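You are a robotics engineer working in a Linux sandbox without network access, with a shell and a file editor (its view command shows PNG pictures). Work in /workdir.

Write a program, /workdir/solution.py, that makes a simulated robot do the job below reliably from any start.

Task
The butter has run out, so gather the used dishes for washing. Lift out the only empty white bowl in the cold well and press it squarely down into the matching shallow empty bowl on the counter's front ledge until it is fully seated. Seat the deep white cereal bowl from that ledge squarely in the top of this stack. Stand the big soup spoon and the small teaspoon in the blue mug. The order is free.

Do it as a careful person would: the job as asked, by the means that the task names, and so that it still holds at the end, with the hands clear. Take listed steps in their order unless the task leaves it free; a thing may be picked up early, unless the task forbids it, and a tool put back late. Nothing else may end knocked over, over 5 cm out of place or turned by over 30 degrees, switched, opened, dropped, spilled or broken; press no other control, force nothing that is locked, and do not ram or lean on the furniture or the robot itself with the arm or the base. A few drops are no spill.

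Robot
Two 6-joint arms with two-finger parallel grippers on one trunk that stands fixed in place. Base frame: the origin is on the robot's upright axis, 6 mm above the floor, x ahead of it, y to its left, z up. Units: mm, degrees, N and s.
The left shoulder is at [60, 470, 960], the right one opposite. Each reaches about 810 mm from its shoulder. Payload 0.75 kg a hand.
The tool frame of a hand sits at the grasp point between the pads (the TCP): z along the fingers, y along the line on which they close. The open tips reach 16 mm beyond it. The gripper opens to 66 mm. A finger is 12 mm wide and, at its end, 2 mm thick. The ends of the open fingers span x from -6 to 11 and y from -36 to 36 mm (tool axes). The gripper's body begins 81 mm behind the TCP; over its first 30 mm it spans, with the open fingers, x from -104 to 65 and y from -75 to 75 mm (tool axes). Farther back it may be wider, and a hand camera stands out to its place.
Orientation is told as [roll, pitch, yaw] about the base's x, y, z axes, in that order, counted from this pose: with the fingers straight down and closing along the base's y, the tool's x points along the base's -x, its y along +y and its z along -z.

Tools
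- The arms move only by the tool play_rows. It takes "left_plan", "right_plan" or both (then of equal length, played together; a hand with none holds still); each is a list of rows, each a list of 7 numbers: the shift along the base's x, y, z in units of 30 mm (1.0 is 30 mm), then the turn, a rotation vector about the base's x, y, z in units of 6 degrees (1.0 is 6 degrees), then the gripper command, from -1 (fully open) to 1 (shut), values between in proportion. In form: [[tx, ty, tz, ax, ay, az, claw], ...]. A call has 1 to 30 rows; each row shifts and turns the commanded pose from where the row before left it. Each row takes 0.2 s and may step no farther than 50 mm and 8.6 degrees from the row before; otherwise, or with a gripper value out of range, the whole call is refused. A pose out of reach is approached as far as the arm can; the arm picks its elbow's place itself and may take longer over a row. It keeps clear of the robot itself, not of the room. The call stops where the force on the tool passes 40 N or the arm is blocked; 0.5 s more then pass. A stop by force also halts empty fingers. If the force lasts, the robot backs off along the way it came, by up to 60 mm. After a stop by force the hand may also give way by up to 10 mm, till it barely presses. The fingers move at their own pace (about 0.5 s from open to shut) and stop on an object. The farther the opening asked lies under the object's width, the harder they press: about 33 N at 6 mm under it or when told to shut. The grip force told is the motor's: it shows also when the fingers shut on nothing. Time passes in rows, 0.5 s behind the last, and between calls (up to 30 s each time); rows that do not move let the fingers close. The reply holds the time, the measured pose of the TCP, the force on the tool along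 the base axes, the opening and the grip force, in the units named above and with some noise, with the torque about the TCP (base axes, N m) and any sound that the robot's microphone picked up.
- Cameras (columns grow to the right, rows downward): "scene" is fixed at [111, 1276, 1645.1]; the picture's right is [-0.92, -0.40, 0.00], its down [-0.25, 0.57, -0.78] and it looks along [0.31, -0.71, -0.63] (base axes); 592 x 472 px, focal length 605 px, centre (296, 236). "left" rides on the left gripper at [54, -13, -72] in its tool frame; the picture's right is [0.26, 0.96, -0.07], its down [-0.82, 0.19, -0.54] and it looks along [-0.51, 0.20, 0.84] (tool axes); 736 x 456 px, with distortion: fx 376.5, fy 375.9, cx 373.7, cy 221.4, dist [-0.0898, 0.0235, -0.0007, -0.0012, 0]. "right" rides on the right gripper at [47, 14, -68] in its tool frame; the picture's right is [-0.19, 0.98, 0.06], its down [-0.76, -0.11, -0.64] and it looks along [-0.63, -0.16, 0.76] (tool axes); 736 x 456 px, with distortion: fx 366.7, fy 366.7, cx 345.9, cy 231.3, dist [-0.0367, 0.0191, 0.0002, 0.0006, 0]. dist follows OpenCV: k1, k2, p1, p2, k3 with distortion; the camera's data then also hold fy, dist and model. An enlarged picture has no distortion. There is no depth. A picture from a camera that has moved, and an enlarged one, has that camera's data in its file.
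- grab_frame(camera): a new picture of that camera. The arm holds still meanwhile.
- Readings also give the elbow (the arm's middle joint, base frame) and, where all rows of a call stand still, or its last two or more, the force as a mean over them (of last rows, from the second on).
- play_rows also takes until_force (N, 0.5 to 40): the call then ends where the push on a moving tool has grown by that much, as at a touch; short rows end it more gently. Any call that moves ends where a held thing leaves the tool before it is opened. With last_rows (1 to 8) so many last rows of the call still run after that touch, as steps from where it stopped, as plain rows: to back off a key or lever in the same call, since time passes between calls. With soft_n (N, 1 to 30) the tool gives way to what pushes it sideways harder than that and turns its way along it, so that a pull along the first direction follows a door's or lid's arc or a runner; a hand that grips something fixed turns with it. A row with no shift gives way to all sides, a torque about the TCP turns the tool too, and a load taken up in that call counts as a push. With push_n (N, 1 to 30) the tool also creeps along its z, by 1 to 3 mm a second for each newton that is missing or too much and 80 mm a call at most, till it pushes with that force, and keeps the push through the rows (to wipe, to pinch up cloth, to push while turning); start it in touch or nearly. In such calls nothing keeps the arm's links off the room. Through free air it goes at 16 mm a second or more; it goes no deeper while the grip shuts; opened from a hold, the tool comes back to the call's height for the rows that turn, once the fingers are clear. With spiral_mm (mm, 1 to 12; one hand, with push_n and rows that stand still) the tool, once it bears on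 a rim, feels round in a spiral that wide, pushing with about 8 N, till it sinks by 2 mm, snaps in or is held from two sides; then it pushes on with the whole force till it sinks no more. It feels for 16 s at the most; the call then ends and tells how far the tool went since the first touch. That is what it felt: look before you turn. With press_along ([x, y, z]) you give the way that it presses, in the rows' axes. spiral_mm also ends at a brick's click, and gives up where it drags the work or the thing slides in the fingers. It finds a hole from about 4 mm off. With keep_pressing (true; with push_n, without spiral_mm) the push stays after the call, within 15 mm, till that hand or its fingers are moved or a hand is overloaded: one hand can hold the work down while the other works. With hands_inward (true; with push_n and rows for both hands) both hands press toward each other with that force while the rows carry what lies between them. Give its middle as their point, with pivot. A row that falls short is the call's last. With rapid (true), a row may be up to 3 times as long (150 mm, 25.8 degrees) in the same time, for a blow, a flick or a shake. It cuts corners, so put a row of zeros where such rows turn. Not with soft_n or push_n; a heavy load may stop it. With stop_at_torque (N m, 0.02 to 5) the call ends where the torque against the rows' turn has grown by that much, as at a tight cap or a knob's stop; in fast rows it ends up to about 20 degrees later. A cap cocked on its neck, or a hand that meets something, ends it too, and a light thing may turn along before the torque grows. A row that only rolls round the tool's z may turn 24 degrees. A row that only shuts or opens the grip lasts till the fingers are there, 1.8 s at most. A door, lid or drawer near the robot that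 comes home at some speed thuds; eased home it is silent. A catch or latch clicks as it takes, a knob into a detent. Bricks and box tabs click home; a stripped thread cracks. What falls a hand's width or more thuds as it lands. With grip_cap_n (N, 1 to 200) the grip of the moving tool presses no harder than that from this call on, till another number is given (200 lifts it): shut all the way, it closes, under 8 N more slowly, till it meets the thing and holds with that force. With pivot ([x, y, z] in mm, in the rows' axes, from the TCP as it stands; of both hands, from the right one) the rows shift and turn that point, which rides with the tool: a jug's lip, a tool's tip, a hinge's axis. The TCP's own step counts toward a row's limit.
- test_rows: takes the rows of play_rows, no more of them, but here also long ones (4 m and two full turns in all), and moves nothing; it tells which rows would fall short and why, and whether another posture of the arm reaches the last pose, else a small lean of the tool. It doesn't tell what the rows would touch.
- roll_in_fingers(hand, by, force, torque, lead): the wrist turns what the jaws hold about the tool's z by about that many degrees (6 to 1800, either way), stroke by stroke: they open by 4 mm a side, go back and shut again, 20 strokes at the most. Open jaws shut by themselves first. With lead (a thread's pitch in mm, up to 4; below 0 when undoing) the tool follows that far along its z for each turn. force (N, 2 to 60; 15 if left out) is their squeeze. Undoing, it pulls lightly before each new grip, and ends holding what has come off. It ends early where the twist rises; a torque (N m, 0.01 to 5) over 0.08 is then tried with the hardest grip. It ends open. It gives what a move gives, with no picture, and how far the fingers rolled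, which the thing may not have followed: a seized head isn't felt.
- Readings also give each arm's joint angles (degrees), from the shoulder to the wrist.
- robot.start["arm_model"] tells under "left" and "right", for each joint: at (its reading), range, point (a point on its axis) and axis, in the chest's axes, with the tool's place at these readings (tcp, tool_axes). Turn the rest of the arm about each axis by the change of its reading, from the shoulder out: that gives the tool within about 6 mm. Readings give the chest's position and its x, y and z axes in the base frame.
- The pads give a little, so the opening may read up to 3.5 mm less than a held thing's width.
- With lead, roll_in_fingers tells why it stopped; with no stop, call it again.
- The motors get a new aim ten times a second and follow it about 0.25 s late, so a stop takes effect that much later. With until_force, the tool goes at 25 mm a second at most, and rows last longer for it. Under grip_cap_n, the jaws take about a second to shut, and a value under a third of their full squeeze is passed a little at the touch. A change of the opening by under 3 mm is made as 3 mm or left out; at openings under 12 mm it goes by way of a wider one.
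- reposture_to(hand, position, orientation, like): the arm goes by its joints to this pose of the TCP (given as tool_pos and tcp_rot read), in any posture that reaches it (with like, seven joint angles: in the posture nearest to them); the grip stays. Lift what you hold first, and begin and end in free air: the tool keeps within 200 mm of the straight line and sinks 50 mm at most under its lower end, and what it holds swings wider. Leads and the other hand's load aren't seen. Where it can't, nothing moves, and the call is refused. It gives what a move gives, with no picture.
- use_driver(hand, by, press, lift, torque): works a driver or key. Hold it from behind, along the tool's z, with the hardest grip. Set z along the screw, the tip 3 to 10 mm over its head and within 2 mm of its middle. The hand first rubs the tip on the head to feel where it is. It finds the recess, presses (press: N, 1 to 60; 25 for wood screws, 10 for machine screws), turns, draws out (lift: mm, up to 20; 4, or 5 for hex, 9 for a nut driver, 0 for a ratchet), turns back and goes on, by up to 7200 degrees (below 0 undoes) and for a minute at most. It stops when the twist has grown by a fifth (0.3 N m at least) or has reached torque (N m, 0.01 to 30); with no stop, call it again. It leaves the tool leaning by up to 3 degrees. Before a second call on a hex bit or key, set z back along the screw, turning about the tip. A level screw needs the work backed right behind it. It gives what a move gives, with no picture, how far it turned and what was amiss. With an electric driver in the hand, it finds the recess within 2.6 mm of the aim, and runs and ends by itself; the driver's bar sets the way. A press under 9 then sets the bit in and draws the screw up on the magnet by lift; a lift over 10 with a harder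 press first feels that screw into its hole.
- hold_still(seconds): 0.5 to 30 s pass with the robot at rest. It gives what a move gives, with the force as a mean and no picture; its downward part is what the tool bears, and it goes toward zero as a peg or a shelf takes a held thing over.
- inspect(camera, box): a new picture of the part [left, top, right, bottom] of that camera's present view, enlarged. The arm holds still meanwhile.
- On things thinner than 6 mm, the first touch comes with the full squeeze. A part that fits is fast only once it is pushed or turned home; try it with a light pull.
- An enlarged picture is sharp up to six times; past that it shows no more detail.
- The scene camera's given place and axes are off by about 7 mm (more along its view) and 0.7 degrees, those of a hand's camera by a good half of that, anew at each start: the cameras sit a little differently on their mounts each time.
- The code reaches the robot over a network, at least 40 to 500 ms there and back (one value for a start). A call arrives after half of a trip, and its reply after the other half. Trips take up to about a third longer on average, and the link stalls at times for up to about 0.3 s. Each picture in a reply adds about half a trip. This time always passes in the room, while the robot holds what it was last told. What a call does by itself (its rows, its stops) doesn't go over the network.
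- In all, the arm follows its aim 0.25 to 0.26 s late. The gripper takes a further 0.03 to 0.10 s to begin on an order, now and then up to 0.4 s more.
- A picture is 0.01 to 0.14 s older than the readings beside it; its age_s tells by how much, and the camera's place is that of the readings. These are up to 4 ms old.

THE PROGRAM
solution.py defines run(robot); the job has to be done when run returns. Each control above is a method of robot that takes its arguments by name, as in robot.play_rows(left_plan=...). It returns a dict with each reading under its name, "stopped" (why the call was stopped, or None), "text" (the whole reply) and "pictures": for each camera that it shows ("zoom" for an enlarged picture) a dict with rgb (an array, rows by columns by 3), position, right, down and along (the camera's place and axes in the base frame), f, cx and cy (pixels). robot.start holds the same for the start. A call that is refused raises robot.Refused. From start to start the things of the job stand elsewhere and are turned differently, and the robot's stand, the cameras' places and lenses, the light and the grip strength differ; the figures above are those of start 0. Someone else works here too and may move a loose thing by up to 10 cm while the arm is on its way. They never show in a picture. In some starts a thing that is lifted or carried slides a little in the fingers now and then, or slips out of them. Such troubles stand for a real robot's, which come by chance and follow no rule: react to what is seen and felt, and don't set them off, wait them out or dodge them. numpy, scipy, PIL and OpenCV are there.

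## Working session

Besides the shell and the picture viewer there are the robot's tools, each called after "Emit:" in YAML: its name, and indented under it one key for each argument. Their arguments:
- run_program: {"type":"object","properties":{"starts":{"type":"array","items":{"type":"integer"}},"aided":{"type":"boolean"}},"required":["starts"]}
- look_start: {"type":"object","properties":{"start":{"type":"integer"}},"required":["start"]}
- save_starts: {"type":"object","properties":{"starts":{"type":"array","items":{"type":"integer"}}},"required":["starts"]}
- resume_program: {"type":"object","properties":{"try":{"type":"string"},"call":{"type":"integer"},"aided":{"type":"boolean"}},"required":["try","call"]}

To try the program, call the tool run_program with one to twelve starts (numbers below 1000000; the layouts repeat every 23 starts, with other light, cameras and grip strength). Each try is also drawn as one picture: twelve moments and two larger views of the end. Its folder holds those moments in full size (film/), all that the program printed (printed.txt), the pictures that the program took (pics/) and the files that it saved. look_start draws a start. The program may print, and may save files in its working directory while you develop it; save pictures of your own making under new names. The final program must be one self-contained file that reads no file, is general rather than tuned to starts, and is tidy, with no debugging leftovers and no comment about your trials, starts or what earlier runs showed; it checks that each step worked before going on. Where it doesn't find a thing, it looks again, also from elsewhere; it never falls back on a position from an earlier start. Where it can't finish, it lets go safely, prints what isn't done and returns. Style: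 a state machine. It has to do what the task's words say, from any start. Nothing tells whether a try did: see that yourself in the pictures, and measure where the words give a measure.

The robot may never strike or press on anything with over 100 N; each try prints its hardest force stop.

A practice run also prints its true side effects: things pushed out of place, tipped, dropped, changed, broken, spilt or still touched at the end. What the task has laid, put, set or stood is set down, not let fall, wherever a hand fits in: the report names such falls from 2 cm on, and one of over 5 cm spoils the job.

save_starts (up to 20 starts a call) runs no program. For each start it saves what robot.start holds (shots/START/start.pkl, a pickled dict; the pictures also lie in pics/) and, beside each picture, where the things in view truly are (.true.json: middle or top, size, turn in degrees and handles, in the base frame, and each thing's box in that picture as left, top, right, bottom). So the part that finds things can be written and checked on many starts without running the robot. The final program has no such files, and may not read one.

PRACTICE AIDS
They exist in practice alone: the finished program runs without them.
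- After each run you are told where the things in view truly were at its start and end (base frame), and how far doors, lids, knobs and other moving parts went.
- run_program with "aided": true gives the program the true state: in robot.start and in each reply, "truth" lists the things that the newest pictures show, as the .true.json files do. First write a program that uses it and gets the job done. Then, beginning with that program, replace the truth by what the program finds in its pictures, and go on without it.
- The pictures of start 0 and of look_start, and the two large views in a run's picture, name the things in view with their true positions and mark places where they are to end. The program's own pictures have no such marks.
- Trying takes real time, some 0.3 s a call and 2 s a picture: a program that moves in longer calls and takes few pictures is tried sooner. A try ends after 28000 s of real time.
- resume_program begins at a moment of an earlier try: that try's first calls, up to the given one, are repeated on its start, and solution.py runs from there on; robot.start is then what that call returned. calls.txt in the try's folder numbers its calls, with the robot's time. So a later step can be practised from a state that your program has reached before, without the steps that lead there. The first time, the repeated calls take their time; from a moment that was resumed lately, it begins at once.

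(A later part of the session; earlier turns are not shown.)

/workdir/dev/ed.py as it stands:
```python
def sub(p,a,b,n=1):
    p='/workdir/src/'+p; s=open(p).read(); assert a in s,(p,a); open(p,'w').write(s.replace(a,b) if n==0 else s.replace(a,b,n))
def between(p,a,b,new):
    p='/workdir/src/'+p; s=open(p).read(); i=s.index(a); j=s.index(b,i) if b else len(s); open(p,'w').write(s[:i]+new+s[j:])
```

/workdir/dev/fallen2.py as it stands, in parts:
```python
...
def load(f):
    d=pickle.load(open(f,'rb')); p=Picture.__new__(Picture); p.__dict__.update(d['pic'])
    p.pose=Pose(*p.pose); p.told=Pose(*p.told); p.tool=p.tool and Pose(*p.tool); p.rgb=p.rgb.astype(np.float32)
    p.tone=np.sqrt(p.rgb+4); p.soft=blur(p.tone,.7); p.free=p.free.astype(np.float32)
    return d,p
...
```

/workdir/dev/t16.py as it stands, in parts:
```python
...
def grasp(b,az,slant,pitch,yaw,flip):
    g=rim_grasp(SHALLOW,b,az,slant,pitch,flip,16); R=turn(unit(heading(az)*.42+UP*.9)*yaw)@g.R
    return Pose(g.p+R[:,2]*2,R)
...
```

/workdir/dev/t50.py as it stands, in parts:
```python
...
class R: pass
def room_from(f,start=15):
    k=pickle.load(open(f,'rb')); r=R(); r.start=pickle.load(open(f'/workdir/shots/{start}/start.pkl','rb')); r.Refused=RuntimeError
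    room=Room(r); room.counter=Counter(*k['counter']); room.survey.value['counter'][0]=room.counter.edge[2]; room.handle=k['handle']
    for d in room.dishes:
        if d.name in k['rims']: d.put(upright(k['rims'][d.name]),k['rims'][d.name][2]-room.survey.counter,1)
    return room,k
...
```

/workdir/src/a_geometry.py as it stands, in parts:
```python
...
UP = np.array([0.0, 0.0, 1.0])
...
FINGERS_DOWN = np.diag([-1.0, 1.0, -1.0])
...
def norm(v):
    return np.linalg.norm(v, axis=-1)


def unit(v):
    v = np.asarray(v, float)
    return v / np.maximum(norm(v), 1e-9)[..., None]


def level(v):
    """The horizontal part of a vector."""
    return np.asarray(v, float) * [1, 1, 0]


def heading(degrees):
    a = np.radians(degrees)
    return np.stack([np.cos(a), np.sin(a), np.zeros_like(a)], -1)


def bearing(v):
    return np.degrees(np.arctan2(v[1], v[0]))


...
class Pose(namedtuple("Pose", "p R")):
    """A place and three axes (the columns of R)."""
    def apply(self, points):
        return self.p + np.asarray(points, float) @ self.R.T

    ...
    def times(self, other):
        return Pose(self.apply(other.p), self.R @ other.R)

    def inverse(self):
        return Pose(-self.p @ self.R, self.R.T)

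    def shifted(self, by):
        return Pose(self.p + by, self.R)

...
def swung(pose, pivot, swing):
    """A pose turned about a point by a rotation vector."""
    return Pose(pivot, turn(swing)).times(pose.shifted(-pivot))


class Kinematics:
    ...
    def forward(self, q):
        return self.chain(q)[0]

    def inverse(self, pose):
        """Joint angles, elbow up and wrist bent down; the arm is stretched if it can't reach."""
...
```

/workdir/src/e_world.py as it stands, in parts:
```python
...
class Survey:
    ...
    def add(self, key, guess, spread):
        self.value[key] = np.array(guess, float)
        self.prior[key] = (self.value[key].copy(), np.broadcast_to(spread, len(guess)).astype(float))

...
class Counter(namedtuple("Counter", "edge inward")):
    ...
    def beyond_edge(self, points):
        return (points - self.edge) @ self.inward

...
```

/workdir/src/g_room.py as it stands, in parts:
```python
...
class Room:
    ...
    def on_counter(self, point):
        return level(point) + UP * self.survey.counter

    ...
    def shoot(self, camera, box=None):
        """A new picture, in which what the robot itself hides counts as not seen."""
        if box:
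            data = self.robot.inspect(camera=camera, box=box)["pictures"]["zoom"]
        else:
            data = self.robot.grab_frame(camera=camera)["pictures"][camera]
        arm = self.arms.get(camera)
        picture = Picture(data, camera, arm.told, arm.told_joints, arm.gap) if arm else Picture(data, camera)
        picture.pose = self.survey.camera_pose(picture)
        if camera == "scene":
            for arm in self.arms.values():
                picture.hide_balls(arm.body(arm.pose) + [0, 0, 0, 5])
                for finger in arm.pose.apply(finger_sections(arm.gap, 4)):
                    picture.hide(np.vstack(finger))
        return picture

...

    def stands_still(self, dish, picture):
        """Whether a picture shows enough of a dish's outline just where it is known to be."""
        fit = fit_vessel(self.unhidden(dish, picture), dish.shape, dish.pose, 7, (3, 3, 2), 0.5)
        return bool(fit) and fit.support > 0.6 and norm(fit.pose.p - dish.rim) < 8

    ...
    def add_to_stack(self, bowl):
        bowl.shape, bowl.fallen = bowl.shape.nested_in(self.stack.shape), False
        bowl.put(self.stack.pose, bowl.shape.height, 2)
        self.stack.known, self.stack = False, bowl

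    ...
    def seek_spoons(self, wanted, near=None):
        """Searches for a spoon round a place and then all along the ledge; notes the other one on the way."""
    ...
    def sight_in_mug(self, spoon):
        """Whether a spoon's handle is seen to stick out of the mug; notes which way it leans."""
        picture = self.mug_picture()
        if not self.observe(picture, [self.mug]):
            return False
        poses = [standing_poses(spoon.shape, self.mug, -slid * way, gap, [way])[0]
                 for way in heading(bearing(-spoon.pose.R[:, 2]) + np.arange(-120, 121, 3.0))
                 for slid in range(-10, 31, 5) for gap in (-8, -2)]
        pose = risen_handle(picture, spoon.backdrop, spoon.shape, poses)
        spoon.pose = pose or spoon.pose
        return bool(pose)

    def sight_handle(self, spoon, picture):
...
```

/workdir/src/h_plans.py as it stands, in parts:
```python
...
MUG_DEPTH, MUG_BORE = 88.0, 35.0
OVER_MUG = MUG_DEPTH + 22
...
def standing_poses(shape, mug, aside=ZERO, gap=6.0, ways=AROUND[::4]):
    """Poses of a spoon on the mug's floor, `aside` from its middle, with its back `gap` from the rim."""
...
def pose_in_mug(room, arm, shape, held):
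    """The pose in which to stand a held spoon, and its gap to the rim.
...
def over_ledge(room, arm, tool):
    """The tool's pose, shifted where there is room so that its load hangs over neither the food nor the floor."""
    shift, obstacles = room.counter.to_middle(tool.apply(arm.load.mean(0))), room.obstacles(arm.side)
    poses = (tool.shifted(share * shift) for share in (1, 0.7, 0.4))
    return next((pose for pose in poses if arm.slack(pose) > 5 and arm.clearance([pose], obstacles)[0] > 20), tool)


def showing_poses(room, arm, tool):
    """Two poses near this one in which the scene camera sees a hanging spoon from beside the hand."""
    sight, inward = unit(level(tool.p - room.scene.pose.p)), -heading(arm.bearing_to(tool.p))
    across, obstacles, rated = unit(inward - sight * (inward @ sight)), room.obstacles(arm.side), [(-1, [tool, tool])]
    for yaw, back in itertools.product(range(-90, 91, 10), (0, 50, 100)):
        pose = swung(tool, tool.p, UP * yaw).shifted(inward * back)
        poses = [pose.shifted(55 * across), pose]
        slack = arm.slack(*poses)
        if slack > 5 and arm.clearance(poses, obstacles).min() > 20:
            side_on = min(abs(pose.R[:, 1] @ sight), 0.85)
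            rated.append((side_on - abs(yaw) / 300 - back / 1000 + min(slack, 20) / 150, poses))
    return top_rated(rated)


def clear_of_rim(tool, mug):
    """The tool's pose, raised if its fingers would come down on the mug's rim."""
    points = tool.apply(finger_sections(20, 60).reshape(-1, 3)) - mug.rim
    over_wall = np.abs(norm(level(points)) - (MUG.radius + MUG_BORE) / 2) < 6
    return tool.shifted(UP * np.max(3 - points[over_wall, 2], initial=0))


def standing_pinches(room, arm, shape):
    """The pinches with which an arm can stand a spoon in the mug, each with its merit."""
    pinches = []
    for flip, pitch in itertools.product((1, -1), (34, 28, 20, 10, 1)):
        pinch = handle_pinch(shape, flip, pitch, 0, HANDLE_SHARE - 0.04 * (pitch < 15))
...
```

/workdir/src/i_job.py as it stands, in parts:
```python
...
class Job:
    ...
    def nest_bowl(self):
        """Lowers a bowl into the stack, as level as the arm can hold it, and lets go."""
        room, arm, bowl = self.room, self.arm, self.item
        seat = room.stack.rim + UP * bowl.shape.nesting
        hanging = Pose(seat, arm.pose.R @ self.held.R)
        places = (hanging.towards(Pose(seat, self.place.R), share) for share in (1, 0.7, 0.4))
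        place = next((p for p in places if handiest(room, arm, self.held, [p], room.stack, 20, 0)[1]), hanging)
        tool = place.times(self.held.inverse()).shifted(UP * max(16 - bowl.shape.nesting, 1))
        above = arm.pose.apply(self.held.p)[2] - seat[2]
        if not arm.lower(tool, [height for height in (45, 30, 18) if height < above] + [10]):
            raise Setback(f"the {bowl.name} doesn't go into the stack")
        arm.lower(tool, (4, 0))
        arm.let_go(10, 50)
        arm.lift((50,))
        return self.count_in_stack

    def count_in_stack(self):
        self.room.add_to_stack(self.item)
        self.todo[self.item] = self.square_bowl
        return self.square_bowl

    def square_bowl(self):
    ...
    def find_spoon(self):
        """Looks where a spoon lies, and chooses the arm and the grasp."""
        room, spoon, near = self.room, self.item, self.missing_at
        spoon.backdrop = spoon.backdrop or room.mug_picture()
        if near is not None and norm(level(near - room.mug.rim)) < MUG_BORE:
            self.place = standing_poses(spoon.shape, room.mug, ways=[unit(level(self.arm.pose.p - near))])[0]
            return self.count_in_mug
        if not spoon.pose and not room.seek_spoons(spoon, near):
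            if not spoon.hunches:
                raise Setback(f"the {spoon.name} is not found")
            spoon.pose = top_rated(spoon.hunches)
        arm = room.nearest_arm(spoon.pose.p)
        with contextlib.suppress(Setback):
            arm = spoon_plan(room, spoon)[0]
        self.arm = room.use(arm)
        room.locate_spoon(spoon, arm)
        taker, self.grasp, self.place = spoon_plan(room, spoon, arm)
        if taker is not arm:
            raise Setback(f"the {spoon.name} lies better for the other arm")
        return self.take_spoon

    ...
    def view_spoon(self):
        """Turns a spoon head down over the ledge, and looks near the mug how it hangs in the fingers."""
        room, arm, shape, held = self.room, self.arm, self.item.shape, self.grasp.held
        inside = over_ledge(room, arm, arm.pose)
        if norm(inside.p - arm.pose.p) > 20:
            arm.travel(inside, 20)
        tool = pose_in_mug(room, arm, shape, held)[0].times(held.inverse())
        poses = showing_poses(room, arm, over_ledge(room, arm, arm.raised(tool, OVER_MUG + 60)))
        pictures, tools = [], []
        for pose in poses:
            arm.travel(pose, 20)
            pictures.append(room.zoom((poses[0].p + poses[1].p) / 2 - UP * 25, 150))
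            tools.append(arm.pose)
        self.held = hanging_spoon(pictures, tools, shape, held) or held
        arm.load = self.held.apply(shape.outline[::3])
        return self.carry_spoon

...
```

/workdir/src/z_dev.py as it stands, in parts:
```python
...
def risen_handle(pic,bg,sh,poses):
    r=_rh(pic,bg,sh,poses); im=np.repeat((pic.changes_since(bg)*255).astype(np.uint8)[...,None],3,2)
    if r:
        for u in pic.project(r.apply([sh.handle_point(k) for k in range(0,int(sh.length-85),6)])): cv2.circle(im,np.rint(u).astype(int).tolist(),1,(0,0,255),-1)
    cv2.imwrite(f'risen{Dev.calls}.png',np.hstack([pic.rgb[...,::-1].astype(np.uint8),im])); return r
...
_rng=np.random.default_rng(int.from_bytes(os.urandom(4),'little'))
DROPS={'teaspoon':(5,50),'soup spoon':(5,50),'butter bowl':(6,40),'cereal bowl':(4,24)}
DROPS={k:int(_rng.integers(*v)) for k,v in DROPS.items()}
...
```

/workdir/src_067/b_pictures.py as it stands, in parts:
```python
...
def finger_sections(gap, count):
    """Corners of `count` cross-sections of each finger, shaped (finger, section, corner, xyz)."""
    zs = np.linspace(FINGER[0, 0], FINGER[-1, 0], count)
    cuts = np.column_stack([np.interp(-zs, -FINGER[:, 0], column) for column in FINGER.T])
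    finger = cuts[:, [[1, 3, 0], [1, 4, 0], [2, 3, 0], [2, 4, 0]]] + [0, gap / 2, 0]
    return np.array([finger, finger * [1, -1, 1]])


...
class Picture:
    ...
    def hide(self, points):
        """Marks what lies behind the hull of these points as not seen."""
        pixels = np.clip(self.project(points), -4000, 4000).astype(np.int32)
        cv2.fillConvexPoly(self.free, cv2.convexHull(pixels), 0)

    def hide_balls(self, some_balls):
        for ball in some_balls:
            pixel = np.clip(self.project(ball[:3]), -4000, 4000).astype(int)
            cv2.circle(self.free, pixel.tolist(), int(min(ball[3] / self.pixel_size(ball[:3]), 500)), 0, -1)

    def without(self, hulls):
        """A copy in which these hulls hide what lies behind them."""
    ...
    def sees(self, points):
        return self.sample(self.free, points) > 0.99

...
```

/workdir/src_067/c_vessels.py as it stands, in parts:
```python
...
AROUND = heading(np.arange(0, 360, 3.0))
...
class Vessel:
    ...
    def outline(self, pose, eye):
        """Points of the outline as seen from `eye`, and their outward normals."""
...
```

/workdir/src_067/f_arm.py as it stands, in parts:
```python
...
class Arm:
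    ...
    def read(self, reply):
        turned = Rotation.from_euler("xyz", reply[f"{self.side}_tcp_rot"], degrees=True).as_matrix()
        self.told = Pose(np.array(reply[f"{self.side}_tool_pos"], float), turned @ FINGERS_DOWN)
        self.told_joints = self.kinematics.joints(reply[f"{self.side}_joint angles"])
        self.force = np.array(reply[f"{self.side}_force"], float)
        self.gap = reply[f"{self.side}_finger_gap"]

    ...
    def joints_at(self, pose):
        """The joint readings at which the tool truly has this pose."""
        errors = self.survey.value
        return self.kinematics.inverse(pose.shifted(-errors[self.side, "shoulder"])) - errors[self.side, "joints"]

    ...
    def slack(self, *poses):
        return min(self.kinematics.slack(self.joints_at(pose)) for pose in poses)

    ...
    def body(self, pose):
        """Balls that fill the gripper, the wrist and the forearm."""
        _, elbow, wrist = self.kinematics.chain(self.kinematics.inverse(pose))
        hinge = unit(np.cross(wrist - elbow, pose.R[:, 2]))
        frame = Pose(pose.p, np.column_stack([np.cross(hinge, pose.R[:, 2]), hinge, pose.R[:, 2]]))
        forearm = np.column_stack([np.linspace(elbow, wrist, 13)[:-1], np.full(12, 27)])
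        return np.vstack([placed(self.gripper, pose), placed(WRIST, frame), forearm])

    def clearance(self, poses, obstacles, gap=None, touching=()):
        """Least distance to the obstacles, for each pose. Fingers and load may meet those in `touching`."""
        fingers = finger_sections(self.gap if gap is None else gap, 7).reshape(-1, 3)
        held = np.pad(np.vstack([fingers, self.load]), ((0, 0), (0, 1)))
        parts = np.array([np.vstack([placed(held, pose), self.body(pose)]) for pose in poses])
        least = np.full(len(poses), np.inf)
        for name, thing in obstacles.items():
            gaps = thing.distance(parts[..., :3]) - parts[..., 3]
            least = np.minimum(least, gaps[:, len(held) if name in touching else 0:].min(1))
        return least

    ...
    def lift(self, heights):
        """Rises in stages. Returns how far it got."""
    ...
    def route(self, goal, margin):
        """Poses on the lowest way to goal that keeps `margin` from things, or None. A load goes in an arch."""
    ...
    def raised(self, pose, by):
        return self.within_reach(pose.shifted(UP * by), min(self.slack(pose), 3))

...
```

```bash
cd /workdir && python - <<'E'
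import sys; sys.path.insert(0,'dev')
from ed import sub,between
between('h_plans.py','def showing_poses','def clear_of_rim','''def showing_poses(room, arm, tool):
    """Two poses side by side in which the scene camera sees a spoon that hangs as it does with this one.

    They are as low, as near the ledge's middle and as little out of the way as there is room for.
    """
    counter, obstacles, view = room.counter, room.obstacles(arm.side), room.scene_view(arm)
    tip = min(tool.apply(arm.load), key=lambda point: point[2])
    middle = room.on_counter(tip) - counter.inward * (counter.beyond_edge(tip) + counter.LEDGE_DEPTH / 2)
    ends, rated = np.array([arm.pose.p, tip]), []
    turned = {yaw: swung(tool, tip, UP * yaw) for yaw in range(-90, 91, 15)}
    for along, inward, height in itertools.product(range(-300, 301, 30), (0, -35, 35), (55, 115, 175)):
        spot = middle + counter.along * along + counter.inward * inward + UP * height
        sight = unit(level(spot - view.pose.p))
        cost = norm(level(ends - spot)).sum() / 2000 + abs(inward) / 700 + height / 300
        rated += [(min(abs(pose.R[:, 1] @ sight), 0.85) - abs(yaw) / 400 - cost, pose.shifted(spot - tip), sight)
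                  for yaw, pose in turned.items()]
    for _, pose, sight in sorted(rated, key=lambda entry: -entry[0]):
        poses = [pose.shifted(np.cross(UP, sight) * by) for by in (-28, 28)]
        if (all(view.sees(each.apply(arm.load)).all() for each in poses)
                and arm.slack(*poses) > 12 and arm.clearance(poses, obstacles).min() > 48):
            return poses
    return [arm.raised(tool, OVER_MUG + 60)] * 2


''')
sub('g_room.py','''    def stands_still(self''','''    def scene_view(self, arm):
        """What the scene camera can see past the dishes and the arm other than this one."""
        view = self.scene.without([dish.hull + UP * 10 for dish in self.on_ledge])
        for other in self.arms.values():
            if other is not arm:
                other.cover(view, 15)
        return view

    def stands_still(self''')
sub('g_room.py','''                picture.hide_balls(arm.body(arm.pose) + [0, 0, 0, 5])
                for finger in arm.pose.apply(finger_sections(arm.gap, 4)):
                    picture.hide(np.vstack(finger))
''','''                arm.cover(picture, 5)
''')
sub('f_arm.py','''    def clearance(self''','''    def cover(self, picture, margin):
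        """Marks what the arm hides in a picture as not seen."""
        picture.hide_balls(self.body(self.pose) + [0, 0, 0, margin])
        for finger in self.pose.apply(finger_sections(self.gap, 4)):
            picture.hide(np.vstack(finger))

    def clearance(self''')
sub('i_job.py','''        """Turns a spoon head down over the ledge, and looks near the mug how it hangs in the fingers."""''','''        """Turns a spoon head down over the ledge, and looks how it hangs in the fingers."""''')
sub('i_job.py','''        tool = pose_in_mug(room, arm, shape, held)[0].times(held.inverse())
        poses = showing_poses(room, arm, over_ledge(room, arm, arm.raised(tool, OVER_MUG + 60)))
''','''        poses = showing_poses(room, arm, pose_in_mug(room, arm, shape, held)[0].times(held.inverse()))
''')
E
cat > dev/t52.py <<'E'
exec(open('/workdir/dev/t50.py').read().split("if __name__")[0])
import time
seen=set()
def set_pose(arm,pose):
    arm.told_joints=arm.joints_at(pose); arm.told=arm.kinematics.forward(arm.told_joints)
for f in sorted(glob.glob('runs/0[2-6]*/k*_take_spoon_?.pkl'),reverse=True):
    if f[5:8] in('069','038','039','040','041','037'): continue
    st=int(f.split('start')[1].split('/')[0])%23
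    try: k=pickle.load(open(f,'rb')); k['counter'],k['rims'],k['handle']
    except Exception: continue
    if (st,k['item']) in seen: continue
    seen.add((st,k['item'])); room,k=room_from(f,st)
    if room.base.known and room.cereal.known: room.add_to_stack(room.butter); room.add_to_stack(room.cereal)
    for s in room.spoons:
        if s.name in k['spoons']: s.pose,s.in_mug=Pose(*k['spoons'][s.name][0]),k['spoons'][s.name][1]
    sp=[s for s in room.spoons if s.name==k['item']][0]; held=Pose(*k['held'])
    for a in room.arms.values(): set_pose(a,Pose(a.kinematics.shoulder+[240,0,200],FINGERS_DOWN))
    arm=room.arms['left' if f[-5]=='l' else 'right']; set_pose(arm,arm.raised(sp.pose.times(held.inverse()),45)); sp.pose=None
    arm.load=held.apply(sp.shape.outline[::3]); arm.gap=7
    try: tool=pose_in_mug(room,arm,sp.shape,held)[0].times(held.inverse())
    except Setback: print(st,'no room'); continue
    d0=-room.counter.beyond_edge(arm.pose.apply(arm.load.mean(0)))
    set_pose(arm,over_ledge(room,arm,arm.pose))
    t=time.process_time(); P=showing_poses(room,arm,tool); t=time.process_time()-t
    low=lambda p: p.apply(arm.load)[:,2].min()-room.survey.counter
    dep=lambda p: -room.counter.beyond_edge(p.apply(arm.load.mean(0)))
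    r=arm.route(P[0],20); set_pose(arm,P[1]); r2=arm.route(arm.raised(tool,OVER_MUG+60),20)
    print(st,sp.name[:4],arm.side[0],f'{t:.1f}s d{d0:.0f} h{low(P[0]):.0f} mug{norm(level(P[1].p-room.mug.rim)):.0f} side{abs(P[1].R[:,1]@unit(level(P[1].p-room.scene.pose.p))):.2f}',r and f'route n{len(r)} top{max(map(low,r)):.0f} dep{min(map(dep,r)):.0f}-{max(map(dep,r)):.0f}',r2 and f'| n{len(r2)} top{max(map(low,r2)):.0f}')
E
python dev/t52.py | sort -n
```

```text
0 soup l 0.0s d246 h55 mug142 side0.91 route n15 top78 dep161-242 | n15 top182
0 teas l 0.0s d158 h55 mug128 side0.99 route n34 top123 dep133-157 | n9 top181
1 soup r 0.0s d145 h55 mug224 side0.91 route n13 top61 dep104-144 | n33 top260
1 teas r 0.0s d227 h55 mug129 side0.89 route n46 top139 dep137-193 | n12 top178
2 soup r 0.0s d224 h55 mug123 side0.92 route n31 top137 dep133-193 | n9 top180
2 teas r 0.0s d204 h55 mug158 side0.99 route n34 top93 dep134-190 | n9 top178
3 soup l 0.0s d186 h55 mug155 side0.94 route n32 top150 dep145-181 | n10 top178
3 teas l 0.0s d191 h55 mug160 side0.90 route n20 top76 dep145-191 | n10 top178
4 soup l 0.0s d232 h55 mug139 side0.94 route n14 top66 dep159-211 | n8 top181
4 teas r 0.0s d37 h55 mug179 side0.88 route n14 top65 dep102-148 | n11 top182
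5 soup r 0.0s d197 h55 mug117 side0.91 route n39 top141 dep122-187 | n47 top299
5 teas r 0.0s d218 h55 mug108 side0.82 route n29 top80 dep209-222 | n8 top182
6 soup r 0.0s d234 h55 mug162 side0.89 route n27 top133 dep95-234 | n22 top188
6 teas r 0.0s d115 h55 mug279 side0.99 route n14 top68 dep115-131 | n14 top180
7 soup r 0.0s d265 h55 mug153 side0.99 route n10 top69 dep150-210 | n9 top179
7 teas r 0.0s d145 h55 mug316 side0.84 route n13 top64 dep147-152 | n16 top179
8 soup l 0.0s d125 h55 mug211 side0.88 route n24 top92 dep105-134 | n11 top181
8 teas l 0.0s d225 h55 mug116 side0.83 route n12 top70 dep162-194 | n9 top178
9 soup l 0.0s d211 h55 mug130 side0.95 route n16 top68 dep147-192 | n9 top180
9 teas l 0.0s d124 h55 mug187 side0.87 route n13 top64 dep121-126 | n11 top180
10 soup r 0.0s d77 h55 mug186 side0.90 route n35 top144 dep71-145 | n11 top179
10 teas r 0.0s d235 h55 mug151 side0.89 route n28 top139 dep152-218 | n9 top179
11 soup l 0.0s d122 h55 mug155 side0.93 route n18 top60 dep121-157 | n9 top180
11 teas l 0.0s d164 h55 mug97 side0.93 route n26 top132 dep148-164 | n12 top180
12 soup l 0.0s d236 h55 mug157 side0.94 route n35 top144 dep144-212 | n10 top182
12 teas r 0.0s d208 h55 mug231 side0.87 route n15 top87 dep149-191 | n13 top181
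13 soup r 0.0s d224 h55 mug138 side0.93 route n13 top76 dep141-220 | n10 top177
13 teas r 0.0s d43 h55 mug188 side0.88 route n14 top63 dep103-147 | n11 top177
14 soup l 0.0s d219 h55 mug103 side0.97 route n11 top72 dep180-200 | n12 top177
14 teas l 0.0s d97 h55 mug133 side0.99 route n21 top79 dep100-154 | n9 top177
15 soup r 0.0s d168 h55 mug111 side0.94 route n21 top88 dep150-168 | n11 top176
15 teas r 0.0s d59 h55 mug170 side0.99 route n30 top100 dep100-156 | n27 top191
16 soup l 0.0s d229 h55 mug124 side0.89 route n32 top103 dep133-218 | n12 top179
16 teas l 0.0s d96 h55 mug220 side0.91 route n15 top89 dep97-132 | n12 top178
17 soup l 0.0s d231 h55 mug200 side0.96 route n21 top76 dep155-231 | n10 top178
17 teas l 0.0s d221 h55 mug91 side0.97 route n37 top136 dep167-193 | n47 top244
18 soup r 0.0s d243 h55 mug124 side0.92 route n9 top72 dep144-191 | n8 top179
18 teas r 0.0s d97 h55 mug177 side0.91 route n19 top82 dep101-150 | n11 top179
19 soup l 0.0s d251 h55 mug140 side0.86 route n12 top72 dep143-209 | n9 top182
19 teas l 0.0s d133 h55 mug228 side0.90 route n13 top72 dep136-155 | n13 top178
20 soup l 0.0s d208 h55 mug177 side0.86 route n45 top145 dep142-193 | n11 top178
20 teas l 0.0s d202 h55 mug170 side0.85 route n15 top65 dep150-192 | n10 top177
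21 soup l 0.0s d215 h55 mug154 side0.92 route n14 top75 dep110-192 | n10 top179
21 teas l 0.0s d35 h55 mug248 side0.93 route n13 top70 dep99-131 | n13 top179
22 soup r 0.0s d235 h55 mug129 side0.92 route n33 top98 dep116-199 | n10 top196
22 teas r 0.0s d223 h55 mug172 side1.00 route n13 top62 dep130-189 | n11 top179
```

```bash
cd /workdir && python - <<'E'
import sys; sys.path.insert(0,'dev')
from ed import sub,between
sub('h_plans.py','''        if (all(view.sees(each.apply(arm.load)).all() for each in poses)
                and arm.slack(*poses) > 12 and arm.clearance(poses, obstacles).min() > 48):''','''        if (all(view.sees(each.apply(arm.load)).all() for each in poses) and arm.slack(*poses) > 12
                and np.abs(arm.joints_at(pose) - arm.joints_at(tool)).max() < 100
                and arm.clearance(poses, obstacles).min() > 48):''')
sub('i_job.py','''        if near is not None and norm(level(near - room.mug.rim)) < MUG_BORE:
            self.place = standing_poses(spoon.shape, room.mug, ways=[unit(level(self.arm.pose.p - near))])[0]
            return self.count_in_mug
        if not spoon.pose and not room.seek_spoons(spoon, near):
            if not spoon.hunches:
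''','''        if near is not None and norm(level(near - room.mug.rim)) < MUG_BORE and room.sight_in_mug(spoon):
            return self.done
        if not spoon.pose and not room.seek_spoons(spoon, near):
            if room.sight_in_mug(spoon):
                return self.done
            if not spoon.hunches:
''')
sub('i_job.py','''        """Looks where a spoon lies, and chooses the arm and the grasp."""''','''        """Looks where a spoon lies, and chooses the arm and the grasp. One that was lost may be in the mug."""''')
sub('i_job.py','''        arm.lift((50,))
        return self.count_in_mug

    def count_in_mug(self):
        self.item.pose, self.item.in_mug = self.place, True
        self.todo[self.item] = self.check_spoon
        return self.check_spoon
''','''        arm.lift((50,))
        spoon.pose, spoon.in_mug, self.todo[spoon] = self.place, True, self.check_spoon
        return self.check_spoon
''')
sub('g_room.py','''        poses = [standing_poses(spoon.shape, self.mug, -slid * way, gap, [way])[0]
                 for way in heading(bearing(-spoon.pose.R[:, 2]) + np.arange(-120, 121, 3.0))
                 for slid in range(-10, 31, 5) for gap in (-8, -2)]
        pose = risen_handle(picture, spoon.backdrop, spoon.shape, poses)
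        spoon.pose = pose or spoon.pose
        return bool(pose)
''','''        ways = AROUND[AROUND @ spoon.pose.R[:, 2] < 0.5] if spoon.in_mug else AROUND
        poses = [standing_poses(spoon.shape, self.mug, -slid * way, gap, [way])[0]
                 for way in ways for slid in range(-10, 31, 5) for gap in (-8, -2)]
        pose = risen_handle(picture, spoon.backdrop, spoon.shape, poses)
        if pose:
            spoon.pose, spoon.in_mug = pose, True
        return bool(pose)
''')
E
python dev/t52.py | sort -n | awk '{print $1,$2,$6,$7,$8,$10,$14,$15}' | paste - - ; grep -h "in mug" runs/0[3-6]*/log.txt | awk '{print $3,$4}' | sort | uniq -c
```

```text
0 soup h55 mug144 side0.78 n12 n9 top182	0 teas h55 mug128 side0.99 n34 n9 top181
1 soup h55 mug273 side0.88 n33 n13 top179	1 teas h55 mug129 side0.89 n46 n12 top178
2 soup h55 mug123 side0.92 n31 n9 top180	2 teas h55 mug158 side0.99 n34 n9 top178
3 soup h55 mug155 side0.94 n32 n10 top178	3 teas h55 mug160 side0.90 n20 n10 top178
4 soup h55 mug139 side0.94 n14 n8 top181	4 teas h55 mug179 side0.88 n14 n11 top182
5 soup h55 mug159 side0.86 n12 n14 top179	5 teas h55 mug108 side0.82 n29 n8 top182
6 soup h55 mug195 side0.95 n23 n10 top181	6 teas h55 mug279 side0.99 n14 n14 top180
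7 soup h55 mug153 side0.99 n10 n9 top179	7 teas h55 mug316 side0.84 n13 n16 top179
8 soup h55 mug211 side0.88 n24 n11 top181	8 teas h55 mug116 side0.83 n12 n9 top178
9 soup h55 mug130 side0.95 n16 n9 top180	9 teas h55 mug187 side0.87 n13 n11 top180
10 soup h55 mug186 side0.90 n35 n11 top179	10 teas h55 mug151 side0.89 n28 n9 top179
11 soup h55 mug155 side0.93 n18 n9 top180	11 teas h55 mug97 side0.93 n26 n12 top180
12 soup h55 mug157 side0.94 n35 n10 top182	12 teas h55 mug231 side0.87 n15 n13 top181
13 soup h55 mug138 side0.93 n13 n10 top177	13 teas h55 mug188 side0.88 n14 n11 top177
14 soup h55 mug103 side0.97 n11 n12 top177	14 teas h55 mug133 side0.99 n21 n9 top177
15 soup h55 mug111 side0.94 n21 n11 top176	15 teas h55 mug275 side0.78 n17 n17 top180
16 soup h55 mug124 side0.89 n32 n12 top179	16 teas h55 mug220 side0.91 n15 n12 top178
17 soup h55 mug200 side0.96 n21 n10 top178	17 teas h55 mug183 side0.87 n12 n11 top177
18 soup h55 mug124 side0.92 n9 n8 top179	18 teas h55 mug177 side0.91 n19 n11 top179
19 soup h55 mug140 side0.86 n12 n9 top182	19 teas h55 mug228 side0.90 n13 n13 top178
20 soup h55 mug177 side0.86 n45 n11 top178	20 teas h55 mug170 side0.85 n15 n10 top177
21 soup h55 mug154 side0.92 n14 n10 top179	21 teas h55 mug248 side0.93 n13 n13 top179
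22 soup h55 mug129 side0.92 n33 n10 top196	22 teas h55 mug172 side1.00 n13 n11 top179
      1 False teaspoon
     42 True soup
     42 True teaspoon
```

```bash
cd /workdir && python - <<'E'
import sys; sys.path.insert(0,'dev')
from ed import sub,between
sub('i_job.py','''            if room.sight_in_mug(spoon):
                return self.done
            if not spoon.hunches:''','''            if near is not None and room.sight_in_mug(spoon):
                return self.done
            if not spoon.hunches:''')
sub('z_dev.py',"'teaspoon':(5,50),'soup spoon':(5,50)","'teaspoon':(14,32),'soup spoon':(14,32)")
E
./build.sh; python dev/lint.py | head
```

```text
2429 solution.py
no doc: ['run']
2262 lines
```

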